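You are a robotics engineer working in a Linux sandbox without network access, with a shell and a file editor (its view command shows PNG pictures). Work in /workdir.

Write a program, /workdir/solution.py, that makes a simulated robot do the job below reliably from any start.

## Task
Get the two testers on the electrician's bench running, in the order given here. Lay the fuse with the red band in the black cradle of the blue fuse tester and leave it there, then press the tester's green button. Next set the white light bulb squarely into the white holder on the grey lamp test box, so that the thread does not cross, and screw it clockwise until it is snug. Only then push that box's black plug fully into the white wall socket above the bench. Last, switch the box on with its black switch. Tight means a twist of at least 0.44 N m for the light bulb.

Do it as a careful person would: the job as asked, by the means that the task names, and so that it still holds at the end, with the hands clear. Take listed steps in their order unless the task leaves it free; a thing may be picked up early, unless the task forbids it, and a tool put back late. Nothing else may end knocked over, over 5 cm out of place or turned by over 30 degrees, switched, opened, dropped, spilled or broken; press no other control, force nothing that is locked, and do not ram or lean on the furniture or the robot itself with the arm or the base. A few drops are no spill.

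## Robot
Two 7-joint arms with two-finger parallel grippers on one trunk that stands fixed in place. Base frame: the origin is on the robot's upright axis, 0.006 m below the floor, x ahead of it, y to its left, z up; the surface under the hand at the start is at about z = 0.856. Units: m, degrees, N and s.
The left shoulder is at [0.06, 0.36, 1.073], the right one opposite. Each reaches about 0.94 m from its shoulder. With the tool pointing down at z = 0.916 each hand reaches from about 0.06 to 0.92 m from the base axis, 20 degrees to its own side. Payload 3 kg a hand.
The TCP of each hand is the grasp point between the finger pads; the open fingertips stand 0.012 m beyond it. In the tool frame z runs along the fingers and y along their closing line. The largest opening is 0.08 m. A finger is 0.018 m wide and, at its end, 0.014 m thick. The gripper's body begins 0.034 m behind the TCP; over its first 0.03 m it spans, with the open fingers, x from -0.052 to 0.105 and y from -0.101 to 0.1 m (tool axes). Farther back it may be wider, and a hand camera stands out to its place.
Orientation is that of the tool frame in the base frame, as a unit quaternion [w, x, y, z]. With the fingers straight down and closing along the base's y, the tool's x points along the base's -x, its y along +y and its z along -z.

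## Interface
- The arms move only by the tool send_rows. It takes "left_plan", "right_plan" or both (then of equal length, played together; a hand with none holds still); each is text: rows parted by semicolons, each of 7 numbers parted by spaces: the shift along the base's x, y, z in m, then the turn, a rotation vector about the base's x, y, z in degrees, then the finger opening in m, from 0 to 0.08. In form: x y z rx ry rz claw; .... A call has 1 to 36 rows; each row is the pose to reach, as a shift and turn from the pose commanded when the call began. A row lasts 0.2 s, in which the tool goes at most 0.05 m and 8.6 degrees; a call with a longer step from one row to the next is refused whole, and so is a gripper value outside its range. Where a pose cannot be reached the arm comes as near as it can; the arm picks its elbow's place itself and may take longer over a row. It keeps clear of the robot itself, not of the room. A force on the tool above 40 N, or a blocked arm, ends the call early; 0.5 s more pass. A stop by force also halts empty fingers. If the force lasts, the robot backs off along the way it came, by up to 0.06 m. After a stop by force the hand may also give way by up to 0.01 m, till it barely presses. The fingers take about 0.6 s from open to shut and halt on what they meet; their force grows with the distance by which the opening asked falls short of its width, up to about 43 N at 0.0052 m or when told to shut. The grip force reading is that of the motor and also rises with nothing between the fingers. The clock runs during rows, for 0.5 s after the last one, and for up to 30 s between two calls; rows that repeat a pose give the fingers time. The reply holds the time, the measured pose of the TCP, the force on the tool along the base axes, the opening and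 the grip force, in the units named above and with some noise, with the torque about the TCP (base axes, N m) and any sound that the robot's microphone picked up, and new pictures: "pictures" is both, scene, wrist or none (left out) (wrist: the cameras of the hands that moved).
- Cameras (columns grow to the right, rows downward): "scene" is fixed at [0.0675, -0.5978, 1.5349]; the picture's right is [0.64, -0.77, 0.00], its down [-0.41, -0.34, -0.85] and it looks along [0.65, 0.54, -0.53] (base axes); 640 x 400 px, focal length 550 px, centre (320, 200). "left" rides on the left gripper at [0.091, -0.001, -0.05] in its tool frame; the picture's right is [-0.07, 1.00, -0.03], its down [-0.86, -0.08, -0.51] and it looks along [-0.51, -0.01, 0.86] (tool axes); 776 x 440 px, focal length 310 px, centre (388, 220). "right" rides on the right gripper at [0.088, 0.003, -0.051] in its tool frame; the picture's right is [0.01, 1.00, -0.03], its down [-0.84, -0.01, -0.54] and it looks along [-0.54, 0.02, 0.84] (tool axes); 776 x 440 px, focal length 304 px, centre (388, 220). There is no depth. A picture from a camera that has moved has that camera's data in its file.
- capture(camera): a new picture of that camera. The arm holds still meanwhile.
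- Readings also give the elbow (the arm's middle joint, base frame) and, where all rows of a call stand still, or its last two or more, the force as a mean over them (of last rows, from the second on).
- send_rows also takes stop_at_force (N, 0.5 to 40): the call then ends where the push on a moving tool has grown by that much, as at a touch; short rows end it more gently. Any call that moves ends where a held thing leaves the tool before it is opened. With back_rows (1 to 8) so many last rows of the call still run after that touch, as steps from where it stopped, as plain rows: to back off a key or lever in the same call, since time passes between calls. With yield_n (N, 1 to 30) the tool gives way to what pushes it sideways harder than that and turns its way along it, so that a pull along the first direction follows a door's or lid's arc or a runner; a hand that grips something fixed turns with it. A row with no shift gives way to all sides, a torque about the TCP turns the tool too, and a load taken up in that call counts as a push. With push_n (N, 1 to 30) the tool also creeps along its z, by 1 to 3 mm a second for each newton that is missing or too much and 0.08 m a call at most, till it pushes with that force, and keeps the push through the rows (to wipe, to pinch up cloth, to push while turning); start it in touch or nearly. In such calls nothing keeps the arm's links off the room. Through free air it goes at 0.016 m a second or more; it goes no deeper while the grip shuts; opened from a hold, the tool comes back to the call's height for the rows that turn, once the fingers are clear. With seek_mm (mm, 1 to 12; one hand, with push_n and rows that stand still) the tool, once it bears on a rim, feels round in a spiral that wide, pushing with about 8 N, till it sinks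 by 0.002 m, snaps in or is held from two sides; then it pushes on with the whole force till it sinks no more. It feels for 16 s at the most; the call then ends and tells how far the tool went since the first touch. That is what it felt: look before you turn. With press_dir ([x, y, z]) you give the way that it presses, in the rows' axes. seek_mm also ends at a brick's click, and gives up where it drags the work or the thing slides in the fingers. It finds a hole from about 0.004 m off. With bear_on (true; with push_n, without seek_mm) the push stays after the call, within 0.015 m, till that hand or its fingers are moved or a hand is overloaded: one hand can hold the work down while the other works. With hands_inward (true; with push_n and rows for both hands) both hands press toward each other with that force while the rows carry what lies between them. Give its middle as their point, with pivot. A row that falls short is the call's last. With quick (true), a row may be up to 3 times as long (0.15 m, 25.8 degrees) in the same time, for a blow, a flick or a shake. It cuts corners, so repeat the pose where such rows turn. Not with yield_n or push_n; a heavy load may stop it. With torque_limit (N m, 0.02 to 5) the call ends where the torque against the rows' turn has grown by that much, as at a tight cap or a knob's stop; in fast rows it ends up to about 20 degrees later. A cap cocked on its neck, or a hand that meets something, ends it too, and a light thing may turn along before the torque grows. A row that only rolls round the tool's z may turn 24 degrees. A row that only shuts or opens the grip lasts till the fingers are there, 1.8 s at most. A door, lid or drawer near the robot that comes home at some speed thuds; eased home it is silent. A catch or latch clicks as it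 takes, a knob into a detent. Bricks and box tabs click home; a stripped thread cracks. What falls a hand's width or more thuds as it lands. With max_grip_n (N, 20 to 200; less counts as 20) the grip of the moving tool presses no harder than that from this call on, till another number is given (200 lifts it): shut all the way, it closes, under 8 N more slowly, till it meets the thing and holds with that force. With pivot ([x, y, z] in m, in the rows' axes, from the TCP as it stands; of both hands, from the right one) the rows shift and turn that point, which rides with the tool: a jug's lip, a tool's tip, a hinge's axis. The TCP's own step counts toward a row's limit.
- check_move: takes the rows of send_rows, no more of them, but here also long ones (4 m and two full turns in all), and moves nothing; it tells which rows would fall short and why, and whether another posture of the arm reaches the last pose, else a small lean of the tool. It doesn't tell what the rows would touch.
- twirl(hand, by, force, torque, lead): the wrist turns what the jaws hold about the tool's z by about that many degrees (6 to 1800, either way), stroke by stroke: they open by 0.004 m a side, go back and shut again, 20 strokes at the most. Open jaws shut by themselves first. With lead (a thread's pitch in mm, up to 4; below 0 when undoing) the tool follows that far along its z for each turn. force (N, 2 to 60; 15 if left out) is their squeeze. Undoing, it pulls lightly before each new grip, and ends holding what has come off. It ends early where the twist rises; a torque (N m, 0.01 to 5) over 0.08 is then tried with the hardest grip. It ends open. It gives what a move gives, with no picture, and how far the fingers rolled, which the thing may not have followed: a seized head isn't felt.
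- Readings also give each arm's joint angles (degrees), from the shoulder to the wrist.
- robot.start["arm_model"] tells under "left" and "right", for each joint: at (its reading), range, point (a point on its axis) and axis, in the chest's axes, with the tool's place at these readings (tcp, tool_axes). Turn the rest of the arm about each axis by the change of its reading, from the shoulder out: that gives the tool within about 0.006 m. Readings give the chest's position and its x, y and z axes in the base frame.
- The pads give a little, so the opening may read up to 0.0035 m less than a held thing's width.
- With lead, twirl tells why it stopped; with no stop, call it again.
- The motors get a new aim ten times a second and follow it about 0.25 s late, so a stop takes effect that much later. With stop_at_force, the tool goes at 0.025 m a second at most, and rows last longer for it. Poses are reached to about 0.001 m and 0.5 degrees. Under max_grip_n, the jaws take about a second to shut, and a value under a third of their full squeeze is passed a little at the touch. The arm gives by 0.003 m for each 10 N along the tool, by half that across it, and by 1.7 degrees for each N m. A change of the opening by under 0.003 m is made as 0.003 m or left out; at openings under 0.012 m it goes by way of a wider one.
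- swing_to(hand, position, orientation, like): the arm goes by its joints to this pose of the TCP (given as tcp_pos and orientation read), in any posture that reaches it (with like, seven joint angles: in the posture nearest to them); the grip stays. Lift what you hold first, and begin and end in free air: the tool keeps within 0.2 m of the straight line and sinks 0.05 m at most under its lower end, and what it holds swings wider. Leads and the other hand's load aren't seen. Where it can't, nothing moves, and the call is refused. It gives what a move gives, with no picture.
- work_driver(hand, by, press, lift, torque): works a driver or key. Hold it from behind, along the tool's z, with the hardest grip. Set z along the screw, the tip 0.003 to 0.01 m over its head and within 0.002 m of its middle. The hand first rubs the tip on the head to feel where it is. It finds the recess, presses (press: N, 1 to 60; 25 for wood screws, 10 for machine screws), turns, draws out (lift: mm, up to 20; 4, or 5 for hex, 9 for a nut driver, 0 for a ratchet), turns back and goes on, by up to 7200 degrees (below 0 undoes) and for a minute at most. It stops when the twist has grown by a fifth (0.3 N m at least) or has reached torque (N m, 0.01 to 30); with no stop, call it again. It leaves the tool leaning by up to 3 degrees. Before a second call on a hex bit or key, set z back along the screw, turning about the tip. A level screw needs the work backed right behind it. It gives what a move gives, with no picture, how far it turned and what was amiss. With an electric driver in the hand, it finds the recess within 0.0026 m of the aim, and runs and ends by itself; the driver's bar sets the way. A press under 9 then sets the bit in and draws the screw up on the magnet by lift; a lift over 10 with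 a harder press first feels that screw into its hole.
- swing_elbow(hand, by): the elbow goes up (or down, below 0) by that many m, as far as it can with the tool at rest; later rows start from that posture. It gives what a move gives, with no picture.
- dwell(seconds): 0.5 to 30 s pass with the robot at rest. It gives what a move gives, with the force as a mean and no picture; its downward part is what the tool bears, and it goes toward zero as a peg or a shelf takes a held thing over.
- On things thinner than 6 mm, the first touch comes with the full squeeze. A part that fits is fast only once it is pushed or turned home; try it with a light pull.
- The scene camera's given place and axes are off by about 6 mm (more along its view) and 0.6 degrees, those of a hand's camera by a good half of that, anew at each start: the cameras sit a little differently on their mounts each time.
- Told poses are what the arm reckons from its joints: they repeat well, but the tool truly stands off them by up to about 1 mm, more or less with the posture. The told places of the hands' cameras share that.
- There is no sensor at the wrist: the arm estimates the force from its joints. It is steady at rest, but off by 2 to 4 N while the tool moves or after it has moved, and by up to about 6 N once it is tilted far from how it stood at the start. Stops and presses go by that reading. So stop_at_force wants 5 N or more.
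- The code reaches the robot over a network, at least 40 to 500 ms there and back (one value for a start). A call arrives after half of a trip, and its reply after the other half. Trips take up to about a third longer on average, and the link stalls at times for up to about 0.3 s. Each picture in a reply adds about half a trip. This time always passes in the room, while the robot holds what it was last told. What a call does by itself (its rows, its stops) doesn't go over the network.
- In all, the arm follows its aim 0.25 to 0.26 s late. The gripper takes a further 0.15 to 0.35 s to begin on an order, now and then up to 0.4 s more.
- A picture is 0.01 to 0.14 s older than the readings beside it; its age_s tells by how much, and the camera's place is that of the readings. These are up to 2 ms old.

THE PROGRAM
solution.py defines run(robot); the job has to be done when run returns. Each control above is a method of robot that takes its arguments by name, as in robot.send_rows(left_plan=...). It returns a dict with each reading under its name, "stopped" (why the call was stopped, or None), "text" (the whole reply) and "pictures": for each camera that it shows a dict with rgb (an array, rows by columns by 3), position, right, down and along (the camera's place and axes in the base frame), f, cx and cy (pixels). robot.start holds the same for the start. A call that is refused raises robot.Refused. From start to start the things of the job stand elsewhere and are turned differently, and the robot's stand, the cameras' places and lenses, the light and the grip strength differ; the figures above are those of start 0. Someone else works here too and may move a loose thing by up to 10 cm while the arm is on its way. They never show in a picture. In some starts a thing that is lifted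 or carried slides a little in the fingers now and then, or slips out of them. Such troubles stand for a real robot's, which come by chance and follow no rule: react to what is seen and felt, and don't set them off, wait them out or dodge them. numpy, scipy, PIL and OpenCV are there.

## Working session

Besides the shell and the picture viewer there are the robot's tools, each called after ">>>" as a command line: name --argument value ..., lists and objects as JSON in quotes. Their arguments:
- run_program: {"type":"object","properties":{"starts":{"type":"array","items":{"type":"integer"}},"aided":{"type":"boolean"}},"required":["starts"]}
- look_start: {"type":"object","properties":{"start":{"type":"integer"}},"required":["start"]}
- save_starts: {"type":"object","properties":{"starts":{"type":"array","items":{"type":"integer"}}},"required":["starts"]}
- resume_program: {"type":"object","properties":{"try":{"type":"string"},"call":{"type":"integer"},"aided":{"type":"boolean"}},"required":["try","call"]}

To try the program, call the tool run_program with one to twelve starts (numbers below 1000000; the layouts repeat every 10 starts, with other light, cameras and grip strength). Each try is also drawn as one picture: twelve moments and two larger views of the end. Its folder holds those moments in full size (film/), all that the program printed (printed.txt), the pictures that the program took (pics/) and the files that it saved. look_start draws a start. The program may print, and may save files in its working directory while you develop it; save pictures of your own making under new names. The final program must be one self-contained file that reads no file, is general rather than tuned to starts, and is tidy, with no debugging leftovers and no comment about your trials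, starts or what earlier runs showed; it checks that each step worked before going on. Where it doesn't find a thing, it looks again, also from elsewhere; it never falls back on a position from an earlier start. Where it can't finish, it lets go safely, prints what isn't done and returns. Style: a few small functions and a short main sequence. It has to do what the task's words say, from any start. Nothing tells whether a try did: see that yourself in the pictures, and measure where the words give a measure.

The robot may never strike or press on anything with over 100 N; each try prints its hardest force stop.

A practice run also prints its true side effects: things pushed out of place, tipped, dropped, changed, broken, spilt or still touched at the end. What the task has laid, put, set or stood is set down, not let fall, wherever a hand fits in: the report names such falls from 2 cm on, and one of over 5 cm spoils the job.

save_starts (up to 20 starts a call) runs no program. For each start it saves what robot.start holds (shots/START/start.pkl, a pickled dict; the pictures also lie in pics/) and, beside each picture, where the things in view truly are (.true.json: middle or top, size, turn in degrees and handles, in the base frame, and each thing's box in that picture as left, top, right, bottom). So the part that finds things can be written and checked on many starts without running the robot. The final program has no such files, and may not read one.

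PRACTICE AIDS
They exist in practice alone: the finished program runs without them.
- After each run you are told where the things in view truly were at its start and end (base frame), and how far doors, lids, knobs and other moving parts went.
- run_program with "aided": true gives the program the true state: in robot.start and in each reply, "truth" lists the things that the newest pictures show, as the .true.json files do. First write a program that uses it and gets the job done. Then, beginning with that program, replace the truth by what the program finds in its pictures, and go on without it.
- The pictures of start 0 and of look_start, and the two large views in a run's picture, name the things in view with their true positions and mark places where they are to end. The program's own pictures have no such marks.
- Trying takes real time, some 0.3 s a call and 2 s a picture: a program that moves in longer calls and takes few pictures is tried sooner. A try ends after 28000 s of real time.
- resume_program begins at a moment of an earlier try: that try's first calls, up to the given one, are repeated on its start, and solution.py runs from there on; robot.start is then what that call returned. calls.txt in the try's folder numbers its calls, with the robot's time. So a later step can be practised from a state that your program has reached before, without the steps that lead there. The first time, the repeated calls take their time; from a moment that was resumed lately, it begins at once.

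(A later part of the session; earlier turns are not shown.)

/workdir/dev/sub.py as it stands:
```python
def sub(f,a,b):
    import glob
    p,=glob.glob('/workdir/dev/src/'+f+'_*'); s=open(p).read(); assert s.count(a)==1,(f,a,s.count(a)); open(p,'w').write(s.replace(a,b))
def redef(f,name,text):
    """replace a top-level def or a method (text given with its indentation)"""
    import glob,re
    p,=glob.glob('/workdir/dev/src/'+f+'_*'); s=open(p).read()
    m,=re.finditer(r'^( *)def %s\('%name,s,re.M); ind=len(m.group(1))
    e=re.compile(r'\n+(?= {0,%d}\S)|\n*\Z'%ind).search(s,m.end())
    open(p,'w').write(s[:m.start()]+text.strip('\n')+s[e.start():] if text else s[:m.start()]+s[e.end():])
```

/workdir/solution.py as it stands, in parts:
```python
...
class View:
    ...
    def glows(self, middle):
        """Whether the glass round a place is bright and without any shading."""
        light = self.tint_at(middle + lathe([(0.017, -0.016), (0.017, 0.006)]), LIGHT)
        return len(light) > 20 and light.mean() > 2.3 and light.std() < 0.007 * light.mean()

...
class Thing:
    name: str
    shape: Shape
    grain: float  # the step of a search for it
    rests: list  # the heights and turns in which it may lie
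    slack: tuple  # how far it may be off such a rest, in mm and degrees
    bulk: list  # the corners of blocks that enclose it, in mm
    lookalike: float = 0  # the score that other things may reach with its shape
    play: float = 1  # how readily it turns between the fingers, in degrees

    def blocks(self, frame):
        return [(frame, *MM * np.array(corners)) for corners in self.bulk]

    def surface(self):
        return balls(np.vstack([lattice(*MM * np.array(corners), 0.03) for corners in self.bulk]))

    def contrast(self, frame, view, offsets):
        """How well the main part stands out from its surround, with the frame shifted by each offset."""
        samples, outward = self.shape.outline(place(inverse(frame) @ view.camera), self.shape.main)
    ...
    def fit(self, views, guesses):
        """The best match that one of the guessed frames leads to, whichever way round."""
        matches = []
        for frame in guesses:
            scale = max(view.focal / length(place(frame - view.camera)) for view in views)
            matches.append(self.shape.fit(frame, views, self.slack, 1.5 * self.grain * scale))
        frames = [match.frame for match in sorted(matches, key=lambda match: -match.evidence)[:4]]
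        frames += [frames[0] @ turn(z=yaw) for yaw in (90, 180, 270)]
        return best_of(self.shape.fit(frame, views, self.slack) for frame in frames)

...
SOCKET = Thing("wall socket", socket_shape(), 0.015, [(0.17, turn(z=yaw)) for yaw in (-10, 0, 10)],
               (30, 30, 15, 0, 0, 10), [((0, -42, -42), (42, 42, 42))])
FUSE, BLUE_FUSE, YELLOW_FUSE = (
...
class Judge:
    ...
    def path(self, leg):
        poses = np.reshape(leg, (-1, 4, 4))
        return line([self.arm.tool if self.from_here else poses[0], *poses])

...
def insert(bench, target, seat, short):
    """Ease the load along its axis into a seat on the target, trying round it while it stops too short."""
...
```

```bash
cd /workdir && cat dev/src/d_bench.py
```

```text
# ---------------------------------------------------------------- the bench

# Blocks to keep clear of, from the bench top below the socket: x into the wall, y to the left.
FURNITURE = {
    "bench": ((-0.58, -0.35, -0.5), (0.05, 0.97, 0)),
    "back wall": ((0.04, -1, -1), (1, 2, 2)),
    "side wall": ((-2, -1.5, -1), (1, -0.39, 2)),
    "drawer cabinet": ((-0.185, 0.14, 0.35), (0.1, 0.76, 0.64)),
    "parts bin": ((-0.52, -0.265, 0), (-0.31, -0.1, 0.072)),
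    "socket plates": ((-0.54, 0.015, 0), (-0.325, 0.185, 0.02)),
    "back boxes": ((-0.54, 0.22, 0), (-0.357, 0.406, 0.035)),
    "junction boxes": ((-0.16, 0.464, 0), (0.05, 0.74, 0.028)),
    "tape rolls": ((-0.205, 0.745, 0), (0.05, 0.97, 0.04)),
}
TRUNK = ((-0.3, -0.25, 0), (0.12, 0.25, 1.2))
LOOKOUTS = {"left": [(-0.35, 0.57), (-0.25, 0.4), (-0.45, 0.7)], "right": [(-0.2, 0.2), (-0.15, -0.05), (-0.25, 0.35)]}


class Bench:
    """What is known of the workplace. One arm works at it while the other one rests."""

    def __init__(self, robot):
        self.arm, self.idle = Arm(robot, "right"), Arm(robot, "left")
        self.lookouts = {side: cycle(spots) for side, spots in LOOKOUTS.items()}
        self.ground = None
        self.frames = {}
        self.margin = MARGIN
        self.missed = defaultdict(list)
        self.screwed = 0

    def use(self, side):
        if self.arm.side != side:
            self.park()
            self.arm, self.idle = self.idle, self.arm
        return self.arm

    def park(self):
        self.begin([Option(0, [rest_pose(self.arm)])])

    def furniture(self, *without):
        return [(self.ground, *corners) for name, corners in FURNITURE.items() if name not in without]

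    def blocks(self, *without):
        """All that the arm has to keep clear of, the given things left out."""
        limbs = self.idle.body([self.idle.joints])[0, :, :3]
        blocks = [(UPRIGHT, *TRUNK), (UPRIGHT, limbs.min(0) - 0.07, limbs.max(0) + 0.07)]
        things = [thing.blocks(frame) for thing, frame in self.frames.items() if thing not in without]
        return sum(things, blocks + self.furniture(*without))

    def begin(self, options, *without, **demands):
        """Choose one of the options, in which the given things may be touched, and swing to its first pose."""
        option, posture = self.arm.choose(options, self.blocks(*without), **{"margin": self.margin} | demands)
        self.swing_to(posture)
        if not self.arm.load and option.opening != self.arm.opening:
            self.arm.grip(option.opening)
        return option

    def swing_to(self, posture):
        """Swing to a posture: close to things or low over the bench only near the ends, and within the cord's reach."""
        def measure(postures):
            spheres = arm.body(postures)
            return arm.chain.forward(postures)[7], gaps(spheres, blocks), (spheres @ BOTTOM).min(1)

        def lack(postures, rigour):
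            tools, room, height = measure(postures)
            away = np.float32(rigour * length(place(tools[:, None] - ends)))
            floor = np.minimum(end_room, end_room.min((0, 2), keepdims=True).clip(float(0.012 - 0.0012 / rigour)))
            least_room = np.min(floor[:, None] + (0.12 * away[..., None] - 0.001), 2, initial=0.03)
            least_height = np.min(end_height - 0.02 * (1 - rigour ** 2) + away / 2, 1, initial=self.ground[2, 3] + 0.15)
            lacks = [*(least_room - room).max(0).T, (least_height - height) / 3]
            if load is PLUG:
                lacks.append(self.cord_strain(tools @ inverse(grip), ends @ inverse(grip), rigour))
            return length(np.maximum(0, lacks).T)

        arm, (load, grip) = self.arm, self.arm.load or (None, None)
        blocks = self.blocks(load)
        if self.screwed and BOX in self.frames:  # a plan may count on nudging the bulb, but a swing must not hit it
            blocks += BULB.blocks(self.frames[BOX] @ HOLDER)
        ends, end_room, end_height = measure([arm.joints, posture])
        arm.swing(joint_line(arm.route(posture, lack), 0.45 if load else 0.9))

    def cord_strain(self, plugs, safe, rigour=0):
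        """By how much frames of the plug might overstretch the cord or hook it over the socket, given safe ones."""
        def overhang(frames):
            return place(inverse(self.frames[SOCKET]) @ frames @ pose(2 * SLEEVE))[..., ::2].min(-1)

        span = partial(cord_span, self.frames[BOX])
        return np.maximum(span(plugs) - max(CORD_LENGTH - 0.09 * rigour, *span(safe) + 0.004),
                          overhang(plugs) - max(-0.04 * rigour, *overhang(safe) + 0.004))

    def allows(self, plan, frames=(), spare=0):
        """Whether a plan could be made with this much room to spare, if things had these other frames."""
        imagined = copy(self)
        imagined.frames, imagined.margin = self.frames | dict(frames), self.margin + spare
        try:
            plan(imagined)
        except Blocked:
            return False
        return True

    def look_at(self, target, distance, pitch, count, *without):
        """Pictures of a place from different sides."""
        tools = {(side, rise, far): pose(target) @ lean(side, pitch + rise) @ stand_off(distance + far)
                 for side, rise, far in product(range(-75, 91, 15), range(-15, 46, 15), (0, 0.05, 0.1))}
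        eyes = {key: apply(tool, CAMERA) - target for key, tool in tools.items()}
        blocks, views = self.blocks(*without), []
        hidden = {key: clearance(balls(target + np.outer(np.linspace(0.25, 1, 16), eye)), blocks) < 0.02
                  for key, eye in eyes.items()}
        for _ in range(count):
            options = []
            for (side, rise, far), tool in tools.items():
                apart = min([55] + [angle(eyes[side, rise, far], place(view.camera) - target) for view in views])
                cost = abs(side + 20) / 90 + abs(rise) / 40 + 12 * far - apart / 20 + 4 * hidden[side, rise, far]
                options.append(Option(cost, [tool]))
            self.begin(options, wanted=0.04)
            views.append(self.arm.look())
        return views

    def notice(self, things, views, middle, reach):
        """Note where the pictures show these things, within reach of a place; amid clutter only if beyond doubt."""
        def in_the_open(frame):
            return clearance(balls([place(frame)]), self.furniture("bench")) > 0.004

        def red_band(frame):
            return any(any(view.tint_at(apply(frame, [(0, 0, 0.009)]), RED) > 0.55) for view in views)

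        middle = apply(inverse(self.ground), middle)[:2]
        low, high = np.clip([middle - reach, middle + reach], (-0.55, -0.3), (-0.02, 0.92))
        if self.screwed and BOX in self.frames and BULB not in things:
            for view in views:
                view.hide(apply(self.frames[BOX] @ HOLDER, BULB.shape.main[:, :3]))
        for thing in things:
            known = [self.frames.pop(thing)] if thing in self.frames else []
            guesses = [*known, *filter(in_the_open, thing.guesses(views, self.ground, low, high))]
            match = guesses and thing.fit(views, guesses)
            if guesses and thing is PLUG and reach < 0.1:  # its cord may hold it any way up
                match = thing.fit(views, [match.frame @ pose(axes=axes) for axes in ALL_WAYS_UP])
            if (match and match.score() > (thing.lookalike if in_the_open(match.frame) else 1.1)
                    and (thing is not FUSE or red_band(match.frame))):
                self.frames[thing] = match.frame

    def survey(self, *things):
        """Look over the arm's side of the bench till these things are found."""
        for _ in LOOKOUTS[self.arm.side]:
            missing = [thing for thing in things if thing not in self.frames]
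            if missing:
                middle = apply(self.ground, (*next(self.lookouts[self.arm.side]), 0.1))
                self.notice(missing, self.look_at(middle, 0.33, 0, 2), middle, 0.28)

    def locate(self, thing, pitch=0, count=2, beside=()):
        """Find a thing and measure from close by where it is, and which other things lie beside it."""
        for distance, rise in ((0.2, 0), (0.2, 15), (0.25, 30)):
            self.survey(thing)
            if thing in self.frames:
                middle = place(self.frames[thing])
                self.notice([thing, *beside], self.look_at(middle, distance, pitch + rise, count, thing), middle, 0.057)
                if thing in self.frames and length(place(self.frames[thing]) - middle) < 0.04:
                    return self.frames[thing]
        raise Failed(f"the {thing.name} is nowhere to be seen")

    def confirm(self, thing, view):
        """A thing's frame as corrected by one more picture, which has to show it still there."""
        match = thing.shape.fit(self.frames[thing], [view], np.minimum(thing.slack, (2, 2, 1, 0.5, 0.5, 1)), 14)
        if match.support < 0.25:
            raise Failed(f"the {thing.name} is no longer where it was")
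        return match.frame


def rest_pose(arm):
    return shift(0.34, 0.42 if arm.side == "left" else -0.42, 1.25) @ lean(0, 15)


def stand_off(distance):
    """The tool's shift from a place that its camera sees from this distance, clear of the fingers."""
    return shift(*distance * np.array([0.42, 0, -0.91]) - CAMERA)


# ---------------------------------------------------------------- carrying

def raised(frame, by):
    return shift(z=by) @ frame


def grips_from(frame, headings, pitches, opening, back=0.05, cost=0):
    """Ways to bring the fingers round a frame's origin."""
    holds = [(frame @ lean(side, pitch), cost + abs(pitch) / 40) for side, pitch in product(headings, pitches)]
    return [Option(cost, [hold @ shift(z=-back), hold], opening, hold) for hold, cost in holds]


def with_leeway(grips, offsets=((0, 0, 0),), skews=((0, 0, 0),)):
    """Each grip's variants with the hand a little off and askew, the plainest first."""
    changes = sorted(((length(offset) / 0.008) ** 2 + length(skew) / 8, offset, skew)
                     for offset, skew in product(offsets, skews))
    return [[Option(cost + extra, pose(offset) @ poses @ turn(*skew), opening, pose(offset) @ hold @ turn(*skew))
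             for extra, offset, skew in changes] for cost, poses, opening, hold, _ in grips]


def corner_grips(side, cost):
    """Ways to take the plug across two of its corners."""
    return with_leeway(grips_from(shift(z=0.004), (side, side + 180), PITCHES, 0.074, cost=cost),
                       [(0, 0, 0), (0, 0, 0.007)], product((0, -7, 7), [0], [0]))


def end_grips(side, cost):
    """Ways to take the plug by its ends, beside the sleeve; the fingers come in sideways and push a cord aside."""
    grips = []
    for pitch, roll in product(range(-35, 41, 5), (0, 180)):
        spots = turn(z=side) @ shift(0.0165, 0, 0.003 + pitch / 6000) @ [shift(0.014, 0, 0.012), UPRIGHT]
        beside, hold = spots @ lean(0, pitch, roll)
        grips.append([Option(cost + abs(pitch) / 40, [beside @ shift(z=-0.04), beside, hold], 0.052, hold)])
    return grips


def rough_grips(plug):
    """Ways to take the plug by whatever faces the fingers; good enough to tow it into the open."""
    return with_leeway(grips_from(inverse(plug) @ pose(place(plug)), range(0, 360, 15), PITCHES, 0.07, cost=20))


def squared(hold):
    """What becomes of a skewed hold on the plug's sides once the squeeze has set them flat against the pads."""
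    skew = np.degrees(np.cross(hold[:3, 1], (np.sign(hold[0, 1]), 0, 0)))
    return pose(place(hold), (turn(*skew) @ hold)[:3, :3]) if length(skew) < 20 else hold


PITCHES = range(-50, 51, 10)
FUSE_GRIPS = with_leeway(grips_from(shift(z=0.007), (0, 180), PITCHES, 0.028)
                         + grips_from(shift(z=0.007), (90, 270), PITCHES, 0.06, cost=1))
BULB_GRIPS = with_leeway(grips_from(UPRIGHT, range(0, 360, 30), range(0, 71, 10), 0.08, 0.07))
LYING_BULB_GRIPS = with_leeway(
    grip for (z, opening), spin in product([(-0.01, 0.068), (-0.069, 0.036)], range(0, 360, 8))
    for grip in grips_from(turn(z=spin) @ shift(0.005, 0, z) @ turn(y=90), (0, 180), range(-45, 46, 15), opening))
LYING_PLUG_GRIPS = with_leeway(grip for tilt in (-120, -90, -75, -60, 60, 75, 90, 120)
                               for grip in grips_from(turn(y=tilt) @ shift(z=0.02), (0, 180), [0], 0.052, cost=8))
SIDE_GRIPS = with_leeway(grips_from(shift(z=0.004), (90, 270), range(-60, 61, 10), 0.05),
                         product([0], (0, -0.012, 0.012), (0, 0.007)),
                         [*product((0, -7, 7), [0], (0, -10, 10)), (-14, 0, 0), (14, 0, 0)])


@dataclass
class Errand:
    """A thing to be taken with one of the grips and brought to its place by one of the ways in."""
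    thing: Thing
    grips: list
    ways: list

    def way_out(self, bench, tool, hold):
        """Lift; a plug beside the switch is then drawn past it and away, or its cord might raise the lever."""
        lifted = raised(tool, 0.012)
        if self.thing is PLUG:
            spots = apply(bench.frames[BOX] @ SWITCH, [(0, -0.03, 0), (-0.05, -0.07, 0), (-0.04, -0.11, 0)])
            to_lever, *moves = spots - apply(lifted @ inverse(hold), SLEEVE)
            if length(to_lever) < 0.1:
                return [lifted, *(pose(move * (1, 1, 0)) @ lifted for move in moves)]
        return [lifted]

    def risk(self, bench, hold):
        """A cost for a grip that comes in along the cord, or is much like one that has missed."""
        palm, *others = place([hold, *bench.missed[self.thing]] @ shift(z=-0.05))
        along_cord = 2500 * min(0, palm[1]) ** 2 if self.thing is PLUG else 0
        return along_cord + sum(max(0, 4 - 130 * length(palm - other)) for other in others)

    def free_grips(self, bench):
        """Those variants of the grips that leave the hand more room than the plainer ones."""
        frame, blocks = bench.frames[self.thing], bench.blocks(self.thing)
        for variants in self.grips:
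            widest = -1
            for grip in variants:
                gap = hand_clearance(frame @ grip.poses, grip.opening, blocks)
                if gap > max(widest + 0.001, bench.margin):
                    yield grip._replace(cost=grip.cost + self.risk(bench, grip.hold), poses=frame @ grip.poses)
                widest = max(widest, gap)
                if not -0.03 < widest < 0.015:
                    break

    def options(self, bench):
        for cost, poses, opening, hold, _ in self.free_grips(bench):
            poses = [*poses, *self.way_out(bench, poses[-1], hold)]
            for way in self.ways:
                settled = way.poses[::-1] @ squared(hold) if self.thing is PLUG else []
                yield Option(cost + way.cost, poses, opening, hold, [*way.poses @ hold, *settled])

    def plan(self, bench, dearest=np.inf):
        blocks = bench.blocks(self.thing)
        bench.arm.choose(self.options(bench), blocks, patience=0, dearest=dearest, margin=bench.margin)

    def plan_plainly(self, bench):
        least = min(variants[0].cost for variants in self.grips)
        plain = [variants[:4] for variants in self.grips if variants[0].cost < least + 2]
        replace(self, grips=plain).plan(bench, least + LONG_WAY)

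    def fetch(self, bench, once_lifted=lambda bench: None):
        """Pick the thing up and carry it."""
        arm, thing, way = bench.arm, self.thing, bench.begin(self.options(bench), self.thing)
        via, goal = bench.confirm(thing, arm.look()) @ [inverse(bench.frames[thing]) @ way.poses[1], way.hold]
        bench.missed[thing].append(way.hold)  # till it has proved to hold
        if arm.feel(goal, 9, via) and length(place(goal - arm.tool)) > 0.005:
            raise Failed(f"something is in the way of the {thing.name}")
        arm.grip(0)
        arm.load = thing, way.hold
        arm.move(*self.way_out(bench, arm.aim, way.hold), step=0.005)
        once_lifted(bench)
        way_in = self.carry(bench)
        bench.missed[thing].pop()
        return way_in

    def carry(self, bench):
        """Swing the thing to the start of the best way in, anew if it turns in the fingers, and return that way."""
        arm = bench.arm
        check_load(arm)
        for margin in (-0.002, -0.012, -0.012):
            grip = arm.load[1]
            options = [Option(way.cost, way.poses @ grip, arm.width + 0.01) for way in self.ways]
            if self.thing is PLUG:
                unwind(bench, arm.choose(options, bench.blocks(PLUG), margin=margin)[1])
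            way = bench.begin(options, self.thing, margin=margin)
            check_load(arm)
            if length(difference(grip, arm.load[1])[1]) < 8:
                break
        return way.poses @ inverse(grip)


def check_load(arm):
    """See how the load sits between the fingers; return its match and the picture with it blanked out."""
    (thing, grip), view = arm.load, arm.look()
    if arm.width < 0.012:
        raise Failed(f"the {thing.name} is not in the hand")
    match = thing.fit_in_hand(view, arm.tool, squared(grip) if thing is PLUG and arm.width < 0.0368 else grip)
    arm.load = thing, inverse(match.frame) @ arm.tool
    view.hide(apply(match.frame, thing.shape.samples[:, :3]))
    return match, view


def insert(bench, target, seat, short):
    """Ease the load along its axis into a seat on the target, trying round it while it stops too short."""
    arm, thing, seat = bench.arm, bench.arm.load[0], inverse(bench.frames[target]) @ seat
    for tried, aside in enumerate([(0, 0, 0), (0, 0, 0), *lathe([(0.005 if thing is PLUG else 0.002, 0)], 6)]):
        match, view = check_load(arm)
        if match.support < 0.22:
            raise Failed(f"the {thing.name} sits askew in the hand")
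        seen = bench.confirm(target, view)  # less exact, but a try may have moved the target
        goal = (seen if tried else bench.frames[target]) @ seat @ pose(aside)
        if length(difference(match.frame, goal)[1]) > 15:
            Errand(thing, [], [Option(0, goal @ [shift(z=0.028), shift(z=0.009)])]).carry(bench)
        arm.move(goal @ shift(z=0.026) @ arm.load[1], step=0.005, degrees=3)
        touched = arm.feel(goal @ shift(z=-0.0075) @ arm.load[1], 6)
        if thing is PLUG:
            arm.push([arm.aim] * 2, -goal[:3, 2], 12, seek_mm=6)
            check_load(arm)
        reached = inverse(goal) @ arm.tool @ inverse(arm.load[1])
        if touched and reached[2, 3] < short and reached[2, 2] > 0.98 and (thing is not PLUG or rock_home(arm)):
            return
        arm.move(goal @ shift(z=0.028 - reached[2, 3]) @ reached @ arm.load[1], step=0.005)
    raise Failed(f"the {thing.name} does not go into the {target.name}")


def rock_home(arm):
    """Rock the plug on its pins under a firm push, wider each time; tell whether it snaps in or is held sideways."""
    for degrees in (2.5, 4):
        pins = arm.aim @ inverse(arm.load[1]) @ shift(z=-0.02)
        tilts = [*lathe([(degrees, 0)] * 2, 12), (0, 0, 0)]
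        arm.push([pins @ turn(*tilt) @ inverse(pins) @ arm.aim for tilt in tilts], -pins[:3, 2], 30)
        if "snap" in arm.sounds:
            return True
    arm.grip(0)
    middle = arm.aim
    held = arm.feel(middle @ shift(y=0.006), 10) or length(place(arm.tool - middle)) < 0.002
    arm.move(middle)
    return held


def let_go(bench):
    thing, grip = bench.arm.load
    bench.frames[thing], bench.arm.load = bench.arm.tool @ inverse(grip), None
    withdraw(bench, thing)


def withdraw(bench, *without):
    """Open the fingers a little and draw them back from what they were at."""
    arm, options = bench.arm, []
    arm.grip(min(0.08, arm.width + 0.016))
    for back, up in product((0.07, 0.05, 0.03), (0, 0.02, -0.02)):
        end = raised(arm.aim @ shift(z=-back), up)
        room = min(0.04, clearance(balls([place(end)]), bench.blocks()))
        options.append(Option(10 * abs(up) - 20 * back - 200 * room, [end], arm.width))
    try:
        way, _ = arm.choose(options, bench.blocks(*without), from_here=True, margin=-0.003, wanted=0.01)
        arm.move(*way.poses, step=0.015)
    except Blocked:
        arm.feel(arm.aim @ shift(z=-0.04), 10)


def press(bench, thing, spot, pitches, forces, sound):
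    """Push with shut fingers on a spot of a thing, harder each time till the sound comes; tell whether it did."""
    arm, frame, spot = bench.arm, bench.frames[thing], raised(spot, 0.012)
    way = bench.begin(grips_from(frame @ spot, range(0, 360, 30), pitches, 0, 0.035), thing)
    frame, touch = bench.confirm(thing, arm.look()), inverse(frame) @ way.poses[1]
    arm.move(frame @ raised(touch, 0.012), step=0.01)
    arm.sounds = ""
    for force in forces:
        if sound not in arm.sounds:
            arm.feel(frame @ raised(touch, -0.024), force)
    arm.move(frame @ raised(touch, 0.012), way.poses[0], step=0.01)
    return sound in arm.sounds


# ---------------------------------------------------------------- making way

def cord_span(box, plugs):
    """How much cord it takes from the box to frames of the plug, round the box's corner if need be."""
    x, y, z = (place(inverse(box) @ plugs @ pose(SLEEVE)) - CORD).T
    corner = np.copysign(0.08, y) * np.clip(np.minimum(-x, 0.08 - z) / 0.04, 0, 1)
    return np.abs(corner) + np.sqrt(x ** 2 + (y - corner) ** 2 + z ** 2)


def bearing(bench, plug):
    """By how many degrees a frame of the plug has to turn for its sleeve to face where the cord leaves the box."""
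    return heading(apply(turn(z=90) @ inverse(plug) @ bench.frames[BOX], CORD))


def shed_the_cord(bench):
    """Turn the lifted plug to face the box, no farther from it than now, so that a cord across it slides off."""
    arm, away, outlet = bench.arm, bearing(bench, bench.frames[PLUG]), apply(bench.frames[BOX], CORD)
    if abs(away) < 70 or arm.width < 0.039:
        return
    out, blocks, options = place(bench.frames[PLUG]) - outlet, bench.blocks(PLUG), []
    for side, rise, roll in product(range(-60, 61, 20), (25, 40, 55, 70), range(-60, 61, 30)):
        plug = pose(outlet) @ turn(z=heading(out) + side - 90) @ turn(x=rise) @ shift(y=length(out)) @ turn(y=roll)
        tool = plug @ turn(z=np.copysign(abs(away) - 80, -away)) @ arm.load[1]
        if clearance(swept(PLUG.surface(), line([arm.aim, tool]) @ inverse(arm.load[1])), blocks) > 0.008:
            options.append(Option((abs(side) + rise / 2 + abs(roll)) / 60, [tool], arm.width))
    with suppress(Blocked):
        arm.move(*arm.choose(options, blocks, from_here=True, margin=-0.002)[0].poses, step=0.01, degrees=5)


def unwind(bench, posture):
    """If the hand has to turn the long way to a posture, let it do so while it points along the plug's slack cord."""
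    arm, outlet, options = bench.arm, pose(apply(bench.frames[BOX], CORD)), []
    if arm.chain.winding(*arm.joints) @ arm.chain.winding(*posture) > 0:
        return
    for side, pitch, roll, far in product(range(-90, 91, 45), (10, 30, 50), range(0, 360, 30), (0.12, 0.16)):
        tools = outlet @ lean(side, pitch, roll) @ shift(z=-far) @ [turn(z=more) for more in (0, 140, 280)]
        options += [Option(pitch / 40 + 50 * (far - 0.12), poses, arm.width) for poses in (tools, tools[::-1])]
    arm.move(*bench.begin(options, dearest=LONG_WAY).poses)


def open_places(bench, thing, reach=1, degrees=0, upright=True):
    """Frames near its present one in which a thing could rest freely, upright or else as now; the handiest first."""
    frame, blocks, spheres, ends = bench.frames[thing], bench.blocks(thing, "bench"), thing.surface(), []
    rest = turn(z=heading(frame[:, 0])) if upright else pose(axes=frame[:3, :3])
    height = -apply(rest, thing.shape.samples[:, :3])[:, 2].min()
    spots = apply(bench.ground, lattice((-0.27, -0.2, height), (-0.06, 0.8, height), 0.03))
    for spot, more in product(spots[length(spots - place(frame)) < reach], range(-degrees, degrees + 1, 15)):
        end = pose(spot) @ turn(z=more) @ rest
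        gap = clearance(swept(spheres, [end]), blocks)
        if gap > 0.015:
            ends.append((60 * length(spot - place(frame)) ** 2 + abs(more) / 60 + 0.4 / (gap + 0.02), end))
    return [end for _, end in sorted(ends, key=itemgetter(0))]


def ways_down(ends, cost=0):
    return [Option(cost + rank / 4, [raised(end, 0.02), raised(end, 0.005)]) for rank, end in enumerate(ends)]


def set_down(bench):
    bench.arm.feel(raised(bench.arm.aim, -0.026), 6)
    let_go(bench)


def make_way(bench, errand, thing, grips, places):
    """While an errand is blocked, move the thing to where it is not, if possible even if the thing springs back."""
    def works(end):
        return bench.allows(errand.plan_plainly, {thing: end}, 0.005)

    def doubts(end):
        short = line([end, bench.frames[thing]], 0.01, 4)
        spares = [short[len(short) // 6], short[len(short) // 3], end @ turn(z=15), end @ turn(z=-15)]
        return sum(not works(spare) for spare in spares)

    side = bench.arm.side
    for _ in range(3):
        if bench.allows(errand.plan):
            return
        ends = sorted(islice(filter(works, places()), 12), key=doubts)
        stopovers = bench.arm.random.permutation(places())[:12] if thing is errand.thing else []
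        bench.use("right")
        Errand(thing, grips, ways_down(ends) + ways_down(stopovers, 40)).fetch(bench)
        set_down(bench)
        bench.locate(thing, 10, 3)
        bench.use(side)


def recover(bench):
    """After a mishap, put back what the hand holds and draw it back."""
    arm = bench.arm
    if arm.load:
        arm.grip(0)
    if arm.load and arm.width > 0.012:
        thing = arm.load[0]
        ways_back = ways_down(bench.frames[thing] @ [turn(z=more) for more in (0, 10, -10)])
        with suppress(Blocked):
            Errand(thing, [], ways_back + ways_down(open_places(bench, thing, 0.1, 90), 6)).carry(bench)
        set_down(bench)
    arm.load = None
    if arm.opening < arm.width - 0.005 or bench.frames and clearance(balls([place(arm.tool)]), bench.blocks()) < 0.03:
        withdraw(bench, FUSE, BULB, PLUG)
```

```bash
cd /workdir && cat dev/src/e_steps.py; cat dev/x_depth.py; cat dev/mk
```

```text
# ---------------------------------------------------------------- the steps

SNUG = 0.68  # N m: the twist that is asked for, and the noise of its reading on top


def find_the_bench(bench):
    """Draw both hands back, check their cameras and find the wall socket, from which the room is laid out."""
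    def lookout(arm, y):
        return shift(y=y) @ rest_pose(arm) @ turn(*arm.random.uniform(-1, 1, 3) * (0, 5, 12))

    views = []
    for arm in (bench.idle, bench.arm):
        arm.move(lookout(arm, 0))
        arm.calibrate()
    for y in (-0.12, 0.05, 0.22):
        bench.arm.move(lookout(bench.arm, y))
        views.append(bench.arm.look())
    match = SOCKET.fit(views, SOCKET.guesses(views, shift(z=0.856), (0.6, -1), (1.2, 0.2)))
    if not match:
        raise Failed("the wall socket is nowhere to be seen")
    bench.frames[SOCKET], bench.ground = match.frame, raised(match.frame, -0.17)
    bench.notice([BOX, BULB, PLUG], views, place(bench.ground), 0.6)
    bench.survey(BOX, BULB, PLUG)
    bench.ground = raised(bench.locate(SOCKET, 35, 3), -0.17)


def ways_to_cradle(tester):
    return [Option(0, [raised(tester @ CRADLE @ turn(z=end), up) for up in (0.03, 0.009)]) for end in (0, 180)]


def lay_the_fuse(bench):
    def in_cradle():
        fuse = inverse(bench.frames[TESTER] @ CRADLE) @ bench.locate(FUSE, beside=(BLUE_FUSE, YELLOW_FUSE))
        return np.all(np.abs(place(fuse)) < (0.007, 0.011, 0.0045)) and abs(fuse[2, 0]) < 0.12

    arm, errand = bench.use("left"), Errand(FUSE, FUSE_GRIPS, ways_to_cradle(bench.locate(TESTER)))
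    if in_cradle():
        return
    make_way(bench, errand, BULB, BULB_GRIPS, lambda: open_places(bench, BULB))
    insert(bench, TESTER, raised(errand.fetch(bench)[-1], -0.009), 0.012)
    arm.move(raised(arm.aim, 0.001))
    let_go(bench)
    if not in_cradle():
        raise Failed("the fuse does not lie in the cradle")


def press_the_button(bench):
    if not press(bench, TESTER, UPRIGHT, [0], (10, 20, 32), "click"):
        raise Failed("the button does not click")


def ways_to_holder(box):
    """Ways to lower the bulb into the holder and to turn it there by a stroke."""
    return [Option(60 / stroke, box @ HOLDER @ turn(z=side) @ [shift(z=0.03), UPRIGHT, turn(z=-stroke)])
            for side, stroke in product(range(0, 360, 30), (70, 50, 35))]


def reach_for_the_bulb(bench, ways):
    """Bring the open hand before the seated bulb; return the poses that take it through the last leg of a way."""
    options = [Option(way.cost + grip.cost, [*way.poses[-2] @ grip.poses, way.poses[-1] @ grip.hold])
               for way, (grip,) in product(ways, BULB_GRIPS)]
    return bench.begin(options, BULB).poses[1:]


def twist(arm, start, end, press):
    """Grip the bulb, press it down and turn it toward a pose till it resists; return by how many degrees."""
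    arm.move(start)
    arm.grip(0)
    arm.move(raised(start, -press))
    arm.play(line([arm.aim, raised(end, -press - 0.001)], degrees=2), torque_limit=SNUG)
    turned = length(difference(start, arm.tool)[1])
    arm.grip(0.074)
    return turned


def screw(bench, start, end):
    """Turn the bulb in strokes till it resists from the start of one. Pressing keeps the box from turning along."""
    for _ in range(20):
        turned = twist(bench.arm, start, end, 0.008 if bench.screwed else 0.001)
        bench.screwed += turned
        if turned < 7:
            break
    else:
        raise Failed("the bulb does not get snug")
    if bench.screwed < 140:
        while bench.screwed > -30:
            bench.screwed -= max(10, twist(bench.arm, end, start, -0.001))
        bench.screwed = 0
        raise Failed("the bulb's thread was crossed")


def fit_the_bulb(bench):
    arm, ways = bench.use("right"), ways_to_holder(bench.locate(BOX))
    bulb = bench.locate(BULB, 15)
    if bulb[2, 2] > 0.95:
        bench.frames[BULB] = pose(place(bulb))
    if bench.screwed:
        start, end = reach_for_the_bulb(bench, ways[:3])
    else:
        errand = Errand(BULB, BULB_GRIPS, ways)
        make_way(bench, errand, BULB, LYING_BULB_GRIPS, lambda: open_places(bench, BULB, 0.3, 180, upright=False))
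        _, seat, turned = errand.fetch(bench)
        insert(bench, BOX, seat, 0.006)
        bulb = bench.frames[BULB] = pose(place(arm.aim @ inverse(arm.load[1])))
        arm.load, start, end = None, arm.aim, bulb @ inverse(seat) @ turned @ inverse(bulb) @ arm.aim
    screw(bench, start, end)
    withdraw(bench, BULB)


def plug_places(bench):
    """Where the plug could stand, leaning as now or upright; first where its springy cord changes least."""
    def change(end):
        bend = length(apply((inverse(end) - inverse(plug)) @ bench.frames[BOX], CORD))
        return bend + length(place(end - plug)) / 3 + angle(end[2, :3], plug[2, :3]) / 1000

    plug, home = bench.frames[PLUG], bench.frames[SOCKET] @ PLUGGED
    ends = open_places(bench, PLUG, 0.14, 90) + open_places(bench, PLUG, 0.14, 90, upright=False)
    return sorted((end for end in ends if bench.cord_strain(end, (plug, home)) < 0), key=change)


def nudged_bulb(bench, errand):
    """The bulb where it leaves room for an errand, or at least before the socket: the box slides aside at a touch."""
    bulbs = [pose(give * bench.ground[:3, 1]) @ bench.frames[BOX] @ HOLDER for give in (0, 0.018, -0.018)]
    for plan, bulb in product((errand.plan_plainly, errand.plan), bulbs):
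        if bench.allows(plan, {BULB: bulb}):
            return bulb
    return max(bulbs, key=lambda bulb: min(0.06, abs((inverse(bench.ground) @ bulb)[1, 3])))


def fetch_the_plug(bench):
    """Bring the plug before the socket, by way of a handier place if need be."""
    errand = Errand(PLUG, SIDE_GRIPS, [Option(0, bench.frames[SOCKET] @ PLUGGED @ [shift(z=0.028), shift(z=0.005)])])
    bench.frames[BULB] = nudged_bulb(bench, errand)
    away, up = bearing(bench, bench.frames[PLUG]), bench.frames[PLUG][2]
    free = up[0] if abs(up[0]) > 0.7 else -away  # the side that is clear of the bench, or else of the passing cord
    corner, side = (40, 0) if free > 0 else (-40, 180)
    if abs(away) > 63 and (up[2] < 0.99 or bench.missed[PLUG] or not bench.allows(errand.plan)):
        errand.grips = SIDE_GRIPS + corner_grips(corner, -8) + end_grips(side, -8)
    elif not bench.allows(errand.plan):
        errand.grips = SIDE_GRIPS + end_grips(0, 1) + end_grips(180, 1)
    grips = SIDE_GRIPS + corner_grips(corner, 2.5) + end_grips(side, 3.5) + corner_grips(-corner, 7)
    grips += LYING_PLUG_GRIPS + rough_grips(bench.frames[PLUG])
    make_way(bench, errand, PLUG, grips, lambda: plug_places(bench))
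    errand.fetch(bench, shed_the_cord)


def plug_in(bench):
    def proud():
        """By how much the plug stands out of the socket."""
        plug = inverse(bench.frames[SOCKET] @ PLUGGED) @ bench.locate(PLUG, 25, 3)
        return plug[2, 3] if length(place(plug)) < 0.02 else np.inf

    if proud() == np.inf:
        fetch_the_plug(bench)
        bench.arm.sounds = ""
        insert(bench, SOCKET, bench.frames[SOCKET] @ PLUGGED, 0.015)
        let_go(bench)
    if "snap" not in bench.arm.sounds or proud() > 0.003:
        if proud() < np.inf:
            press(bench, PLUG, shift(z=0.012), (-44, -32, -20, 20, 32, 44), [38], "snap")
        if proud() > 0.003:
            raise Failed("the plug is not fully in")


def ways_to_switch(box):
    """Ways to pinch the lever and raise it by turning the hand about its pivot."""
    ways = []
    for pitch, roll, twist in product(range(15, 56, 5), (0, 180), (0, -15, 15)):
        pinch = turn(x=25) @ shift(y=-0.025) @ turn(y=twist) @ turn(x=-25) @ lean(90, pitch, roll)
        poses = [pinch @ shift(z=-0.05), *(turn(x=-up) @ pinch for up in range(0, 37, 9))]
        poses.append(shift(y=-0.04, z=0.01) @ poses[-1])
        ways.append(Option(abs(pitch - 40) / 40 + abs(twist) / 10, box @ SWITCH @ poses, 0.03))
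    return ways


def plan_switching(bench):
    bench.arm.choose(ways_to_switch(bench.frames[BOX]), bench.blocks(), margin=bench.margin, patience=0)


def ways_to_slide(bench):
    """Small moves of the bulb, and of the box with it, that free the switch; clockwise, so that it stays tight."""
    box, blocks = bench.frames[BOX], bench.blocks(BOX, BULB, "bench")
    for move, spin in product(lathe([(0.02, 0), (0.033, 0)], 10), (5, 14, 25)):
        end = box @ shift(0.04) @ pose(move) @ turn(z=-spin) @ shift(-0.04)
        if (clearance(swept(BOX.surface(), [end]), blocks) > 0.008 and cord_span(end, bench.frames[PLUG]) < CORD_LENGTH
                and bench.allows(plan_switching, {BOX: end, BULB: end @ HOLDER}, 0.005)):
            yield Option(100 * length(move) + spin / 10, [box @ HOLDER, end @ HOLDER])


def slide_the_box(bench):
    start, end = reach_for_the_bulb(bench, ways_to_slide(bench))
    bench.arm.move(start)
    bench.arm.grip(0)
    bench.arm.feel(end, 15)
    withdraw(bench, BULB)
    bench.frames[BULB] = bench.locate(BOX, 20) @ HOLDER


def switch_on(bench):
    def lit():
        bulb = place(bench.frames[BULB])
        return all(view.glows(bulb) for view in bench.look_at(bulb, 0.25, 20, 2, BULB))

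    bench.frames[BULB] = bench.locate(BOX, 20) @ HOLDER
    if lit():
        return
    if not bench.allows(plan_switching):
        slide_the_box(bench)
    way = bench.begin(ways_to_switch(bench.frames[BOX]))
    bench.arm.feel(way.poses[1], 8)
    bench.arm.grip(0)
    bench.arm.move(*way.poses[2:-1], step=0.003, degrees=4)
    bench.arm.grip(way.opening)
    bench.arm.move(way.poses[-1], step=0.01)
    if not lit():
        raise Failed("the bulb does not light")


def persist(step, bench, attempts=8):
    """Try a step till it works, with a tighter fit where it finds no way; return what went wrong if it never does."""
    bench.margin = MARGIN
    for _ in range(attempts):
        try:
            recover(bench)
            return step(bench)
        except Blocked as error:
            trouble, bench.margin = error, max(-2 * MARGIN, bench.margin - MARGIN)
        except Exception as error:  # whatever it was, the hand has to let go safely
            trouble = error
    return trouble


STEPS = [find_the_bench, lay_the_fuse, press_the_button, fit_the_bulb, plug_in, switch_on]


def run(robot):
    bench = Bench(robot)
    for number, step in enumerate(STEPS):
        trouble = persist(step, bench)
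        if trouble:
            print(f"Not done, as {trouble}:", ", ".join(left.__name__.replace("_", " ") for left in STEPS[number:]))
            break
    persist(Bench.park, bench)

def run(robot):
    b=Bench(robot); b.screwed=260; log(persist(find_the_bench,b,2)); b.frames[BULB]=b.frames[BOX]@HOLDER
    log(persist(switch_on,b,2)); log('again'); log(persist(switch_on,b,1))
    for k in range(2):
        log('proud',place(inverse(b.frames[SOCKET] @ PLUGGED) @ b.locate(PLUG, 25, 3)))
        log([t for t in robot.capture(camera='right')['truth'] if 'box plug' in str(t) or 'box socket' in str(t)])
        if not k: log('snap',press(b, PLUG, shift(z=0.012), (-44, -32, -20, 20, 32, 44), [38], "snap"))
#!/bin/bash
# usage: dev/mk [extra files]  -> solution.py (with debug hooks);  dev/mk final -> clean
cd /workdir; if [ "$1" = final ]; then cat dev/src/a_* dev/src/b_* dev/src/bb_* dev/src/[c-e]_* > solution.py; else cat dev/src/a_* dev/src/b_* dev/src/bb_* dev/src/[c-e]_* "$@" dev/dbg.py dev/dbg2.py > solution.py; fi; python3 -B -c "import solution"
```

```bash
cd /workdir && python3 - <<'E' 2>&1 | tail -5 | cut -c1-200
import sys; sys.path.insert(0,'dev')
from sub import *
sub('b','''    play: float = 1  # how readily it turns between the fingers, in degrees
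''','''    play: float = 1  # how readily it turns between the fingers, in degrees
    flips: tuple = (90, 180, 270)  # the turns by which a first match may be the wrong way round
''')
sub('b','for yaw in (90, 180, 270)]','for yaw in self.flips]')
sub('bb','(30, 30, 15, 0, 0, 10), [((0, -42, -42), (42, 42, 42))])','(30, 30, 15, 0, 0, 10), [((0, -42, -42), (42, 42, 42))], flips=())')
sub('b','light.std() < 0.007 *','light.std() < 0.008 *')
E
dev/mk dev/x_depth.py && grep -n "flips" solution.py | cut -c1-150; ls -d runs/078* tries/078* 2>/dev/null | head -3; ls
```

```text
268:    flips: tuple = (90, 180, 270)  # the turns by which a first match may be the wrong way round
303:        frames += [frames[0] @ turn(z=yaw) for yaw in self.flips]
394:               (30, 30, 15, 0, 0, 10), [((0, -42, -42), (42, 42, 42))], flips=())
runs/078_start300
runs/078_start301
runs/078_start302
dev
pics
runs
shots
solution.py
start0
```

>>> resume_program --try "078_start301" --call 236 --aided true

```text
start 301: the program crashed; ended at 677 s after 114 calls; force stops 0; side effects: none; picture: runs/080_start301/film.png
truly, at the start (base frame, m): red fuse middle [0.589, 0.087, 0.855], turned 59.0 degrees; fuse cradle top [0.456, 0.27, 0.887], turned -94.0 degrees; fuse test button middle [0.537, 0.218, 0.891], slid to -0.0 (shut 0.0, open 0.004); lamp test box middle [0.752, -0.11, 0.893], turned -107.0 degrees; lamp test box plug middle [0.821, -0.34, 0.867], turned -61.0 degrees; lamp test box socket middle [0.857, -0.409, 1.016], turned -92.0 degrees; lamp test switch middle [0.659, -0.135, 0.875], turned to -0.0 degrees (shut 0.0, open 50.0); earths drawer middle [0.799, -0.207, 1.368], slid to 0.0 (shut 0.0, open 0.128); saddles drawer middle [0.799, -0.207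, 1.303], slid to -0.0 (shut 0.0, open 0.128); clips drawer middle [0.799, -0.207, 1.433], slid to 0.0 (shut 0.0, open 0.128); pins packet middle [0.763, -0.005, 1.366], turned -96.0 degrees; markers drawer middle [0.799, -0.207, 1.238], slid to -0.0 (shut 0.0, open 0.128); crimps drawer middle [0.777, -0.106, 1.303], slid to 0.0254 (shut 0.0, open 0.128); pins drawer middle [0.78, -0.006, 1.368], slid to 0.0253 (shut 0.0, open 0.128); markers packet middle [0.822, -0.207, 1.236], turned -88.0 degrees; studs drawer middle [0.802, -0.107, 1.368], slid to 0.0 (shut 0.0, open 0.128)
truly, at the end (base frame, m): red fuse middle [0.459, 0.265, 0.896], turned 83.0 degrees; fuse cradle top [0.456, 0.27, 0.887], turned -94.0 degrees; fuse test button middle [0.538, 0.218, 0.892], slid to -0.0 (shut 0.0, open 0.004); lamp test box middle [0.751, -0.11, 0.893], turned -107.0 degrees; lamp test box plug middle [0.841, -0.408, 1.016], turned -92.0 degrees; lamp test box socket middle [0.857, -0.409, 1.016], turned -92.0 degrees; lamp test switch middle [0.658, -0.134, 0.887], turned to 50.0 degrees (shut 0.0, open 50.0); light bulb middle [0.763, -0.072, 0.972], turned 21.0 degrees; lock rings drawer middle [0.802, -0.107, 1.238], slid to 0.0 (shut 0.0, open 0.128); markers drawer middle [0.799, -0.207, 1.238], slid to -0.0 (shut 0.0, open 0.128); bushes drawer middle [0.805, -0.007, 1.238], slid to 0.0 (shut 0.0, open 0.128); crimps drawer middle [0.777, -0.106, 1.303], slid to 0.0254 (shut 0.0, open 0.128); saddles drawer middle [0.799, -0.207, 1.303], slid to -0.0 (shut 0.0, open 0.128); spares drawer middle [0.805, -0.007, 1.303], slid to 0.0 (shut 0.0, open 0.128); single back box middle [0.462, -0.125, 0.863], turned -82.0 degrees; couplers drawer middle [0.809, 0.093, 1.238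], slid to -0.0 (shut 0.0, open 0.128)
truly, parts that move: fuse test button slides from 0 (shut) to 4 (open) mm: -0 at the start, -0 to -0 on the way, -0 at the end; lamp test switch turns from 0 (shut) to 50 (open) degrees: -0 at the start, -0 to 50 on the way, 50 at the end; earths drawer slides from 0 (shut) to 128 (open) mm: 0 at the start, 0 to 0 on the way, 0 at the end; saddles drawer slides from 0 (shut) to 128 (open) mm: -0 at the start, -0 to -0 on the way, -0 at the end; clips drawer slides from 0 (shut) to 128 (open) mm: 0 at the start, 0 to 0 on the way, 0 at the end; markers drawer slides from 0 (shut) to 128 (open) mm: -0 at the start, -0 to -0 on the way, -0 at the end; crimps drawer slides from 0 (shut) to 128 (open) mm: 25.4 at the start, 25.4 to 25.4 on the way, 25.4 at the end; pins drawer slides from 0 (shut) to 128 (open) mm: 25.3 at the start, 25.3 to 25.3 on the way, 25.3 at the end
Traceback (most recent call last):
  File "solution.py", line 1625, in run
    try: _run2(robot)
         ~~~~~^^^^^^^
  File "solution.py", line 1549, in run
    try: _run(SPY)
         ~~~~^^^^^
  File "solution.py", line 1509, in run
    log('proud',place(inverse(b.frames[SOCKET] @ PLUGGED) @ b.locate(PLUG, 25, 3)))
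                              ~~~~~~~~^^^^^^^^
KeyError: Thing(name='wall socket', shape=<<run_path>.Shape object at 0x7f1d7d868410>, grain=0.015, rests=[(0.17, array([[ 0.9848,  0.1736,  0.    ,  0.    ],
       [-0.1736,  0.9848,  0.    ,  0.    ],
       [ 0.    ,  0.    ,  1.    ,  0.    ],
       [ 0.    ,  0.    ,  0.    ,  1.    ]])), (0.17, array([[1., 0., 0., 0.],
       [0., 1., 0., 0.],
       [0., 0., 1., 0.],
       [0., 0., 0., 1.]])), (0.17, array([[ 0.9848, -0.1736,  0.    ,  0.    ],
       [ 0.1736,  0.9848,  0.    ,  0.    ],
       [ 0.    ,  0.    ,  1.    ,  0.    ],
       [ 0.    ,  0.    ,  0.    ,  1.    ]]))], slack=(30, 30, 15, 0, 0, 10), bulk=[((0, -42, -42), (42, 42, 42))], lookalike=0, play=1, flips=())
```

```bash
cd /workdir && cut -c1-160 runs/080_start301/printed.txt | grep -v "^\s*$" | grep -E "##|FAILED|again|None|glow|nowhere" | head -30; cat dev/dbg.py | head -70
```

```text
# ---- debug hooks (development only)
import pickle, builtins, time
np.set_printoptions(precision=4,suppress=True,linewidth=200)
LOG=[]; TRUTH={}
def log(*a):
    with open('log.txt','a') as f: builtins.print(*a,file=f)
class Spy:
    def __init__(s,robot):
        s.r=robot; s.start=robot.start; s.Refused=robot.Refused; s.n=0; s.last=robot.start; s.tag=''
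        s.truth(robot.start)
        if 'arm_model' not in s.start: s.start['arm_model']=pickle.load(open('/workdir/shots/0/start.pkl','rb'))['arm_model']
        for c,p in robot.start.get('pictures',{}).items(): s.keep(c,p)
    def truth(s,r):
        for t in r.get('truth') or []: TRUTH[t['name']]=t
    def keep(s,c,p):
        e=dict(p); e.update(side=c,tag=f'{s.n} {s.tag}',truth=dict(TRUTH),reply={k:v for k,v in s.last.items() if k not in('pictures','truth','text')}); LOG.append(e)
    def __getattr__(s,name):
        def call(**kw):
            s.n+=1
            try: r=getattr(s.r,name)(**kw)
            except s.Refused as e: log(s.n,name,'REFUSED',e,kw if name!='send_rows' else ''); raise
            s.truth(r)
            if 't' in r: s.last=r
            for c,p in r.get('pictures',{}).items(): s.keep(c,p); log(f'.{s.n} picture {len(LOG)-1}')
            if 't' in r:
                side=kw.get('hand') or ('left' if 'left_plan' in kw else 'right')
                q=np.array(r[side+'_joint angles'])
                lim={k:v for k,v in kw.items() if k not in('left_plan','right_plan','hand','position','orientation','like')}
                log(('!' if r['stopped'] or r.get('heard') else '.')+str(s.n),name,side[0],'t',r['t'],r[side+'_tcp_pos'],'F',r[side+'_contact_force'],'M',r[side+'_moment'],'w',r[side+'_gripper_width'],'q',q.round().astype(int).tolist(),
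                    'dq %.1f'%np.abs(q-kw['like']).max() if 'like' in kw else '',lim or '',r.get('heard',''),(r['stopped'] or '')[:130])
            return r
        return call
_run=run
def run(robot):
    global SPY
    SPY=Spy(robot); t=time.process_time()
    try: _run(SPY)
    finally:
        pickle.dump(LOG,open('log.pkl','wb')); log('cpu',round(time.process_time()-t),'pictures',len(LOG))
```

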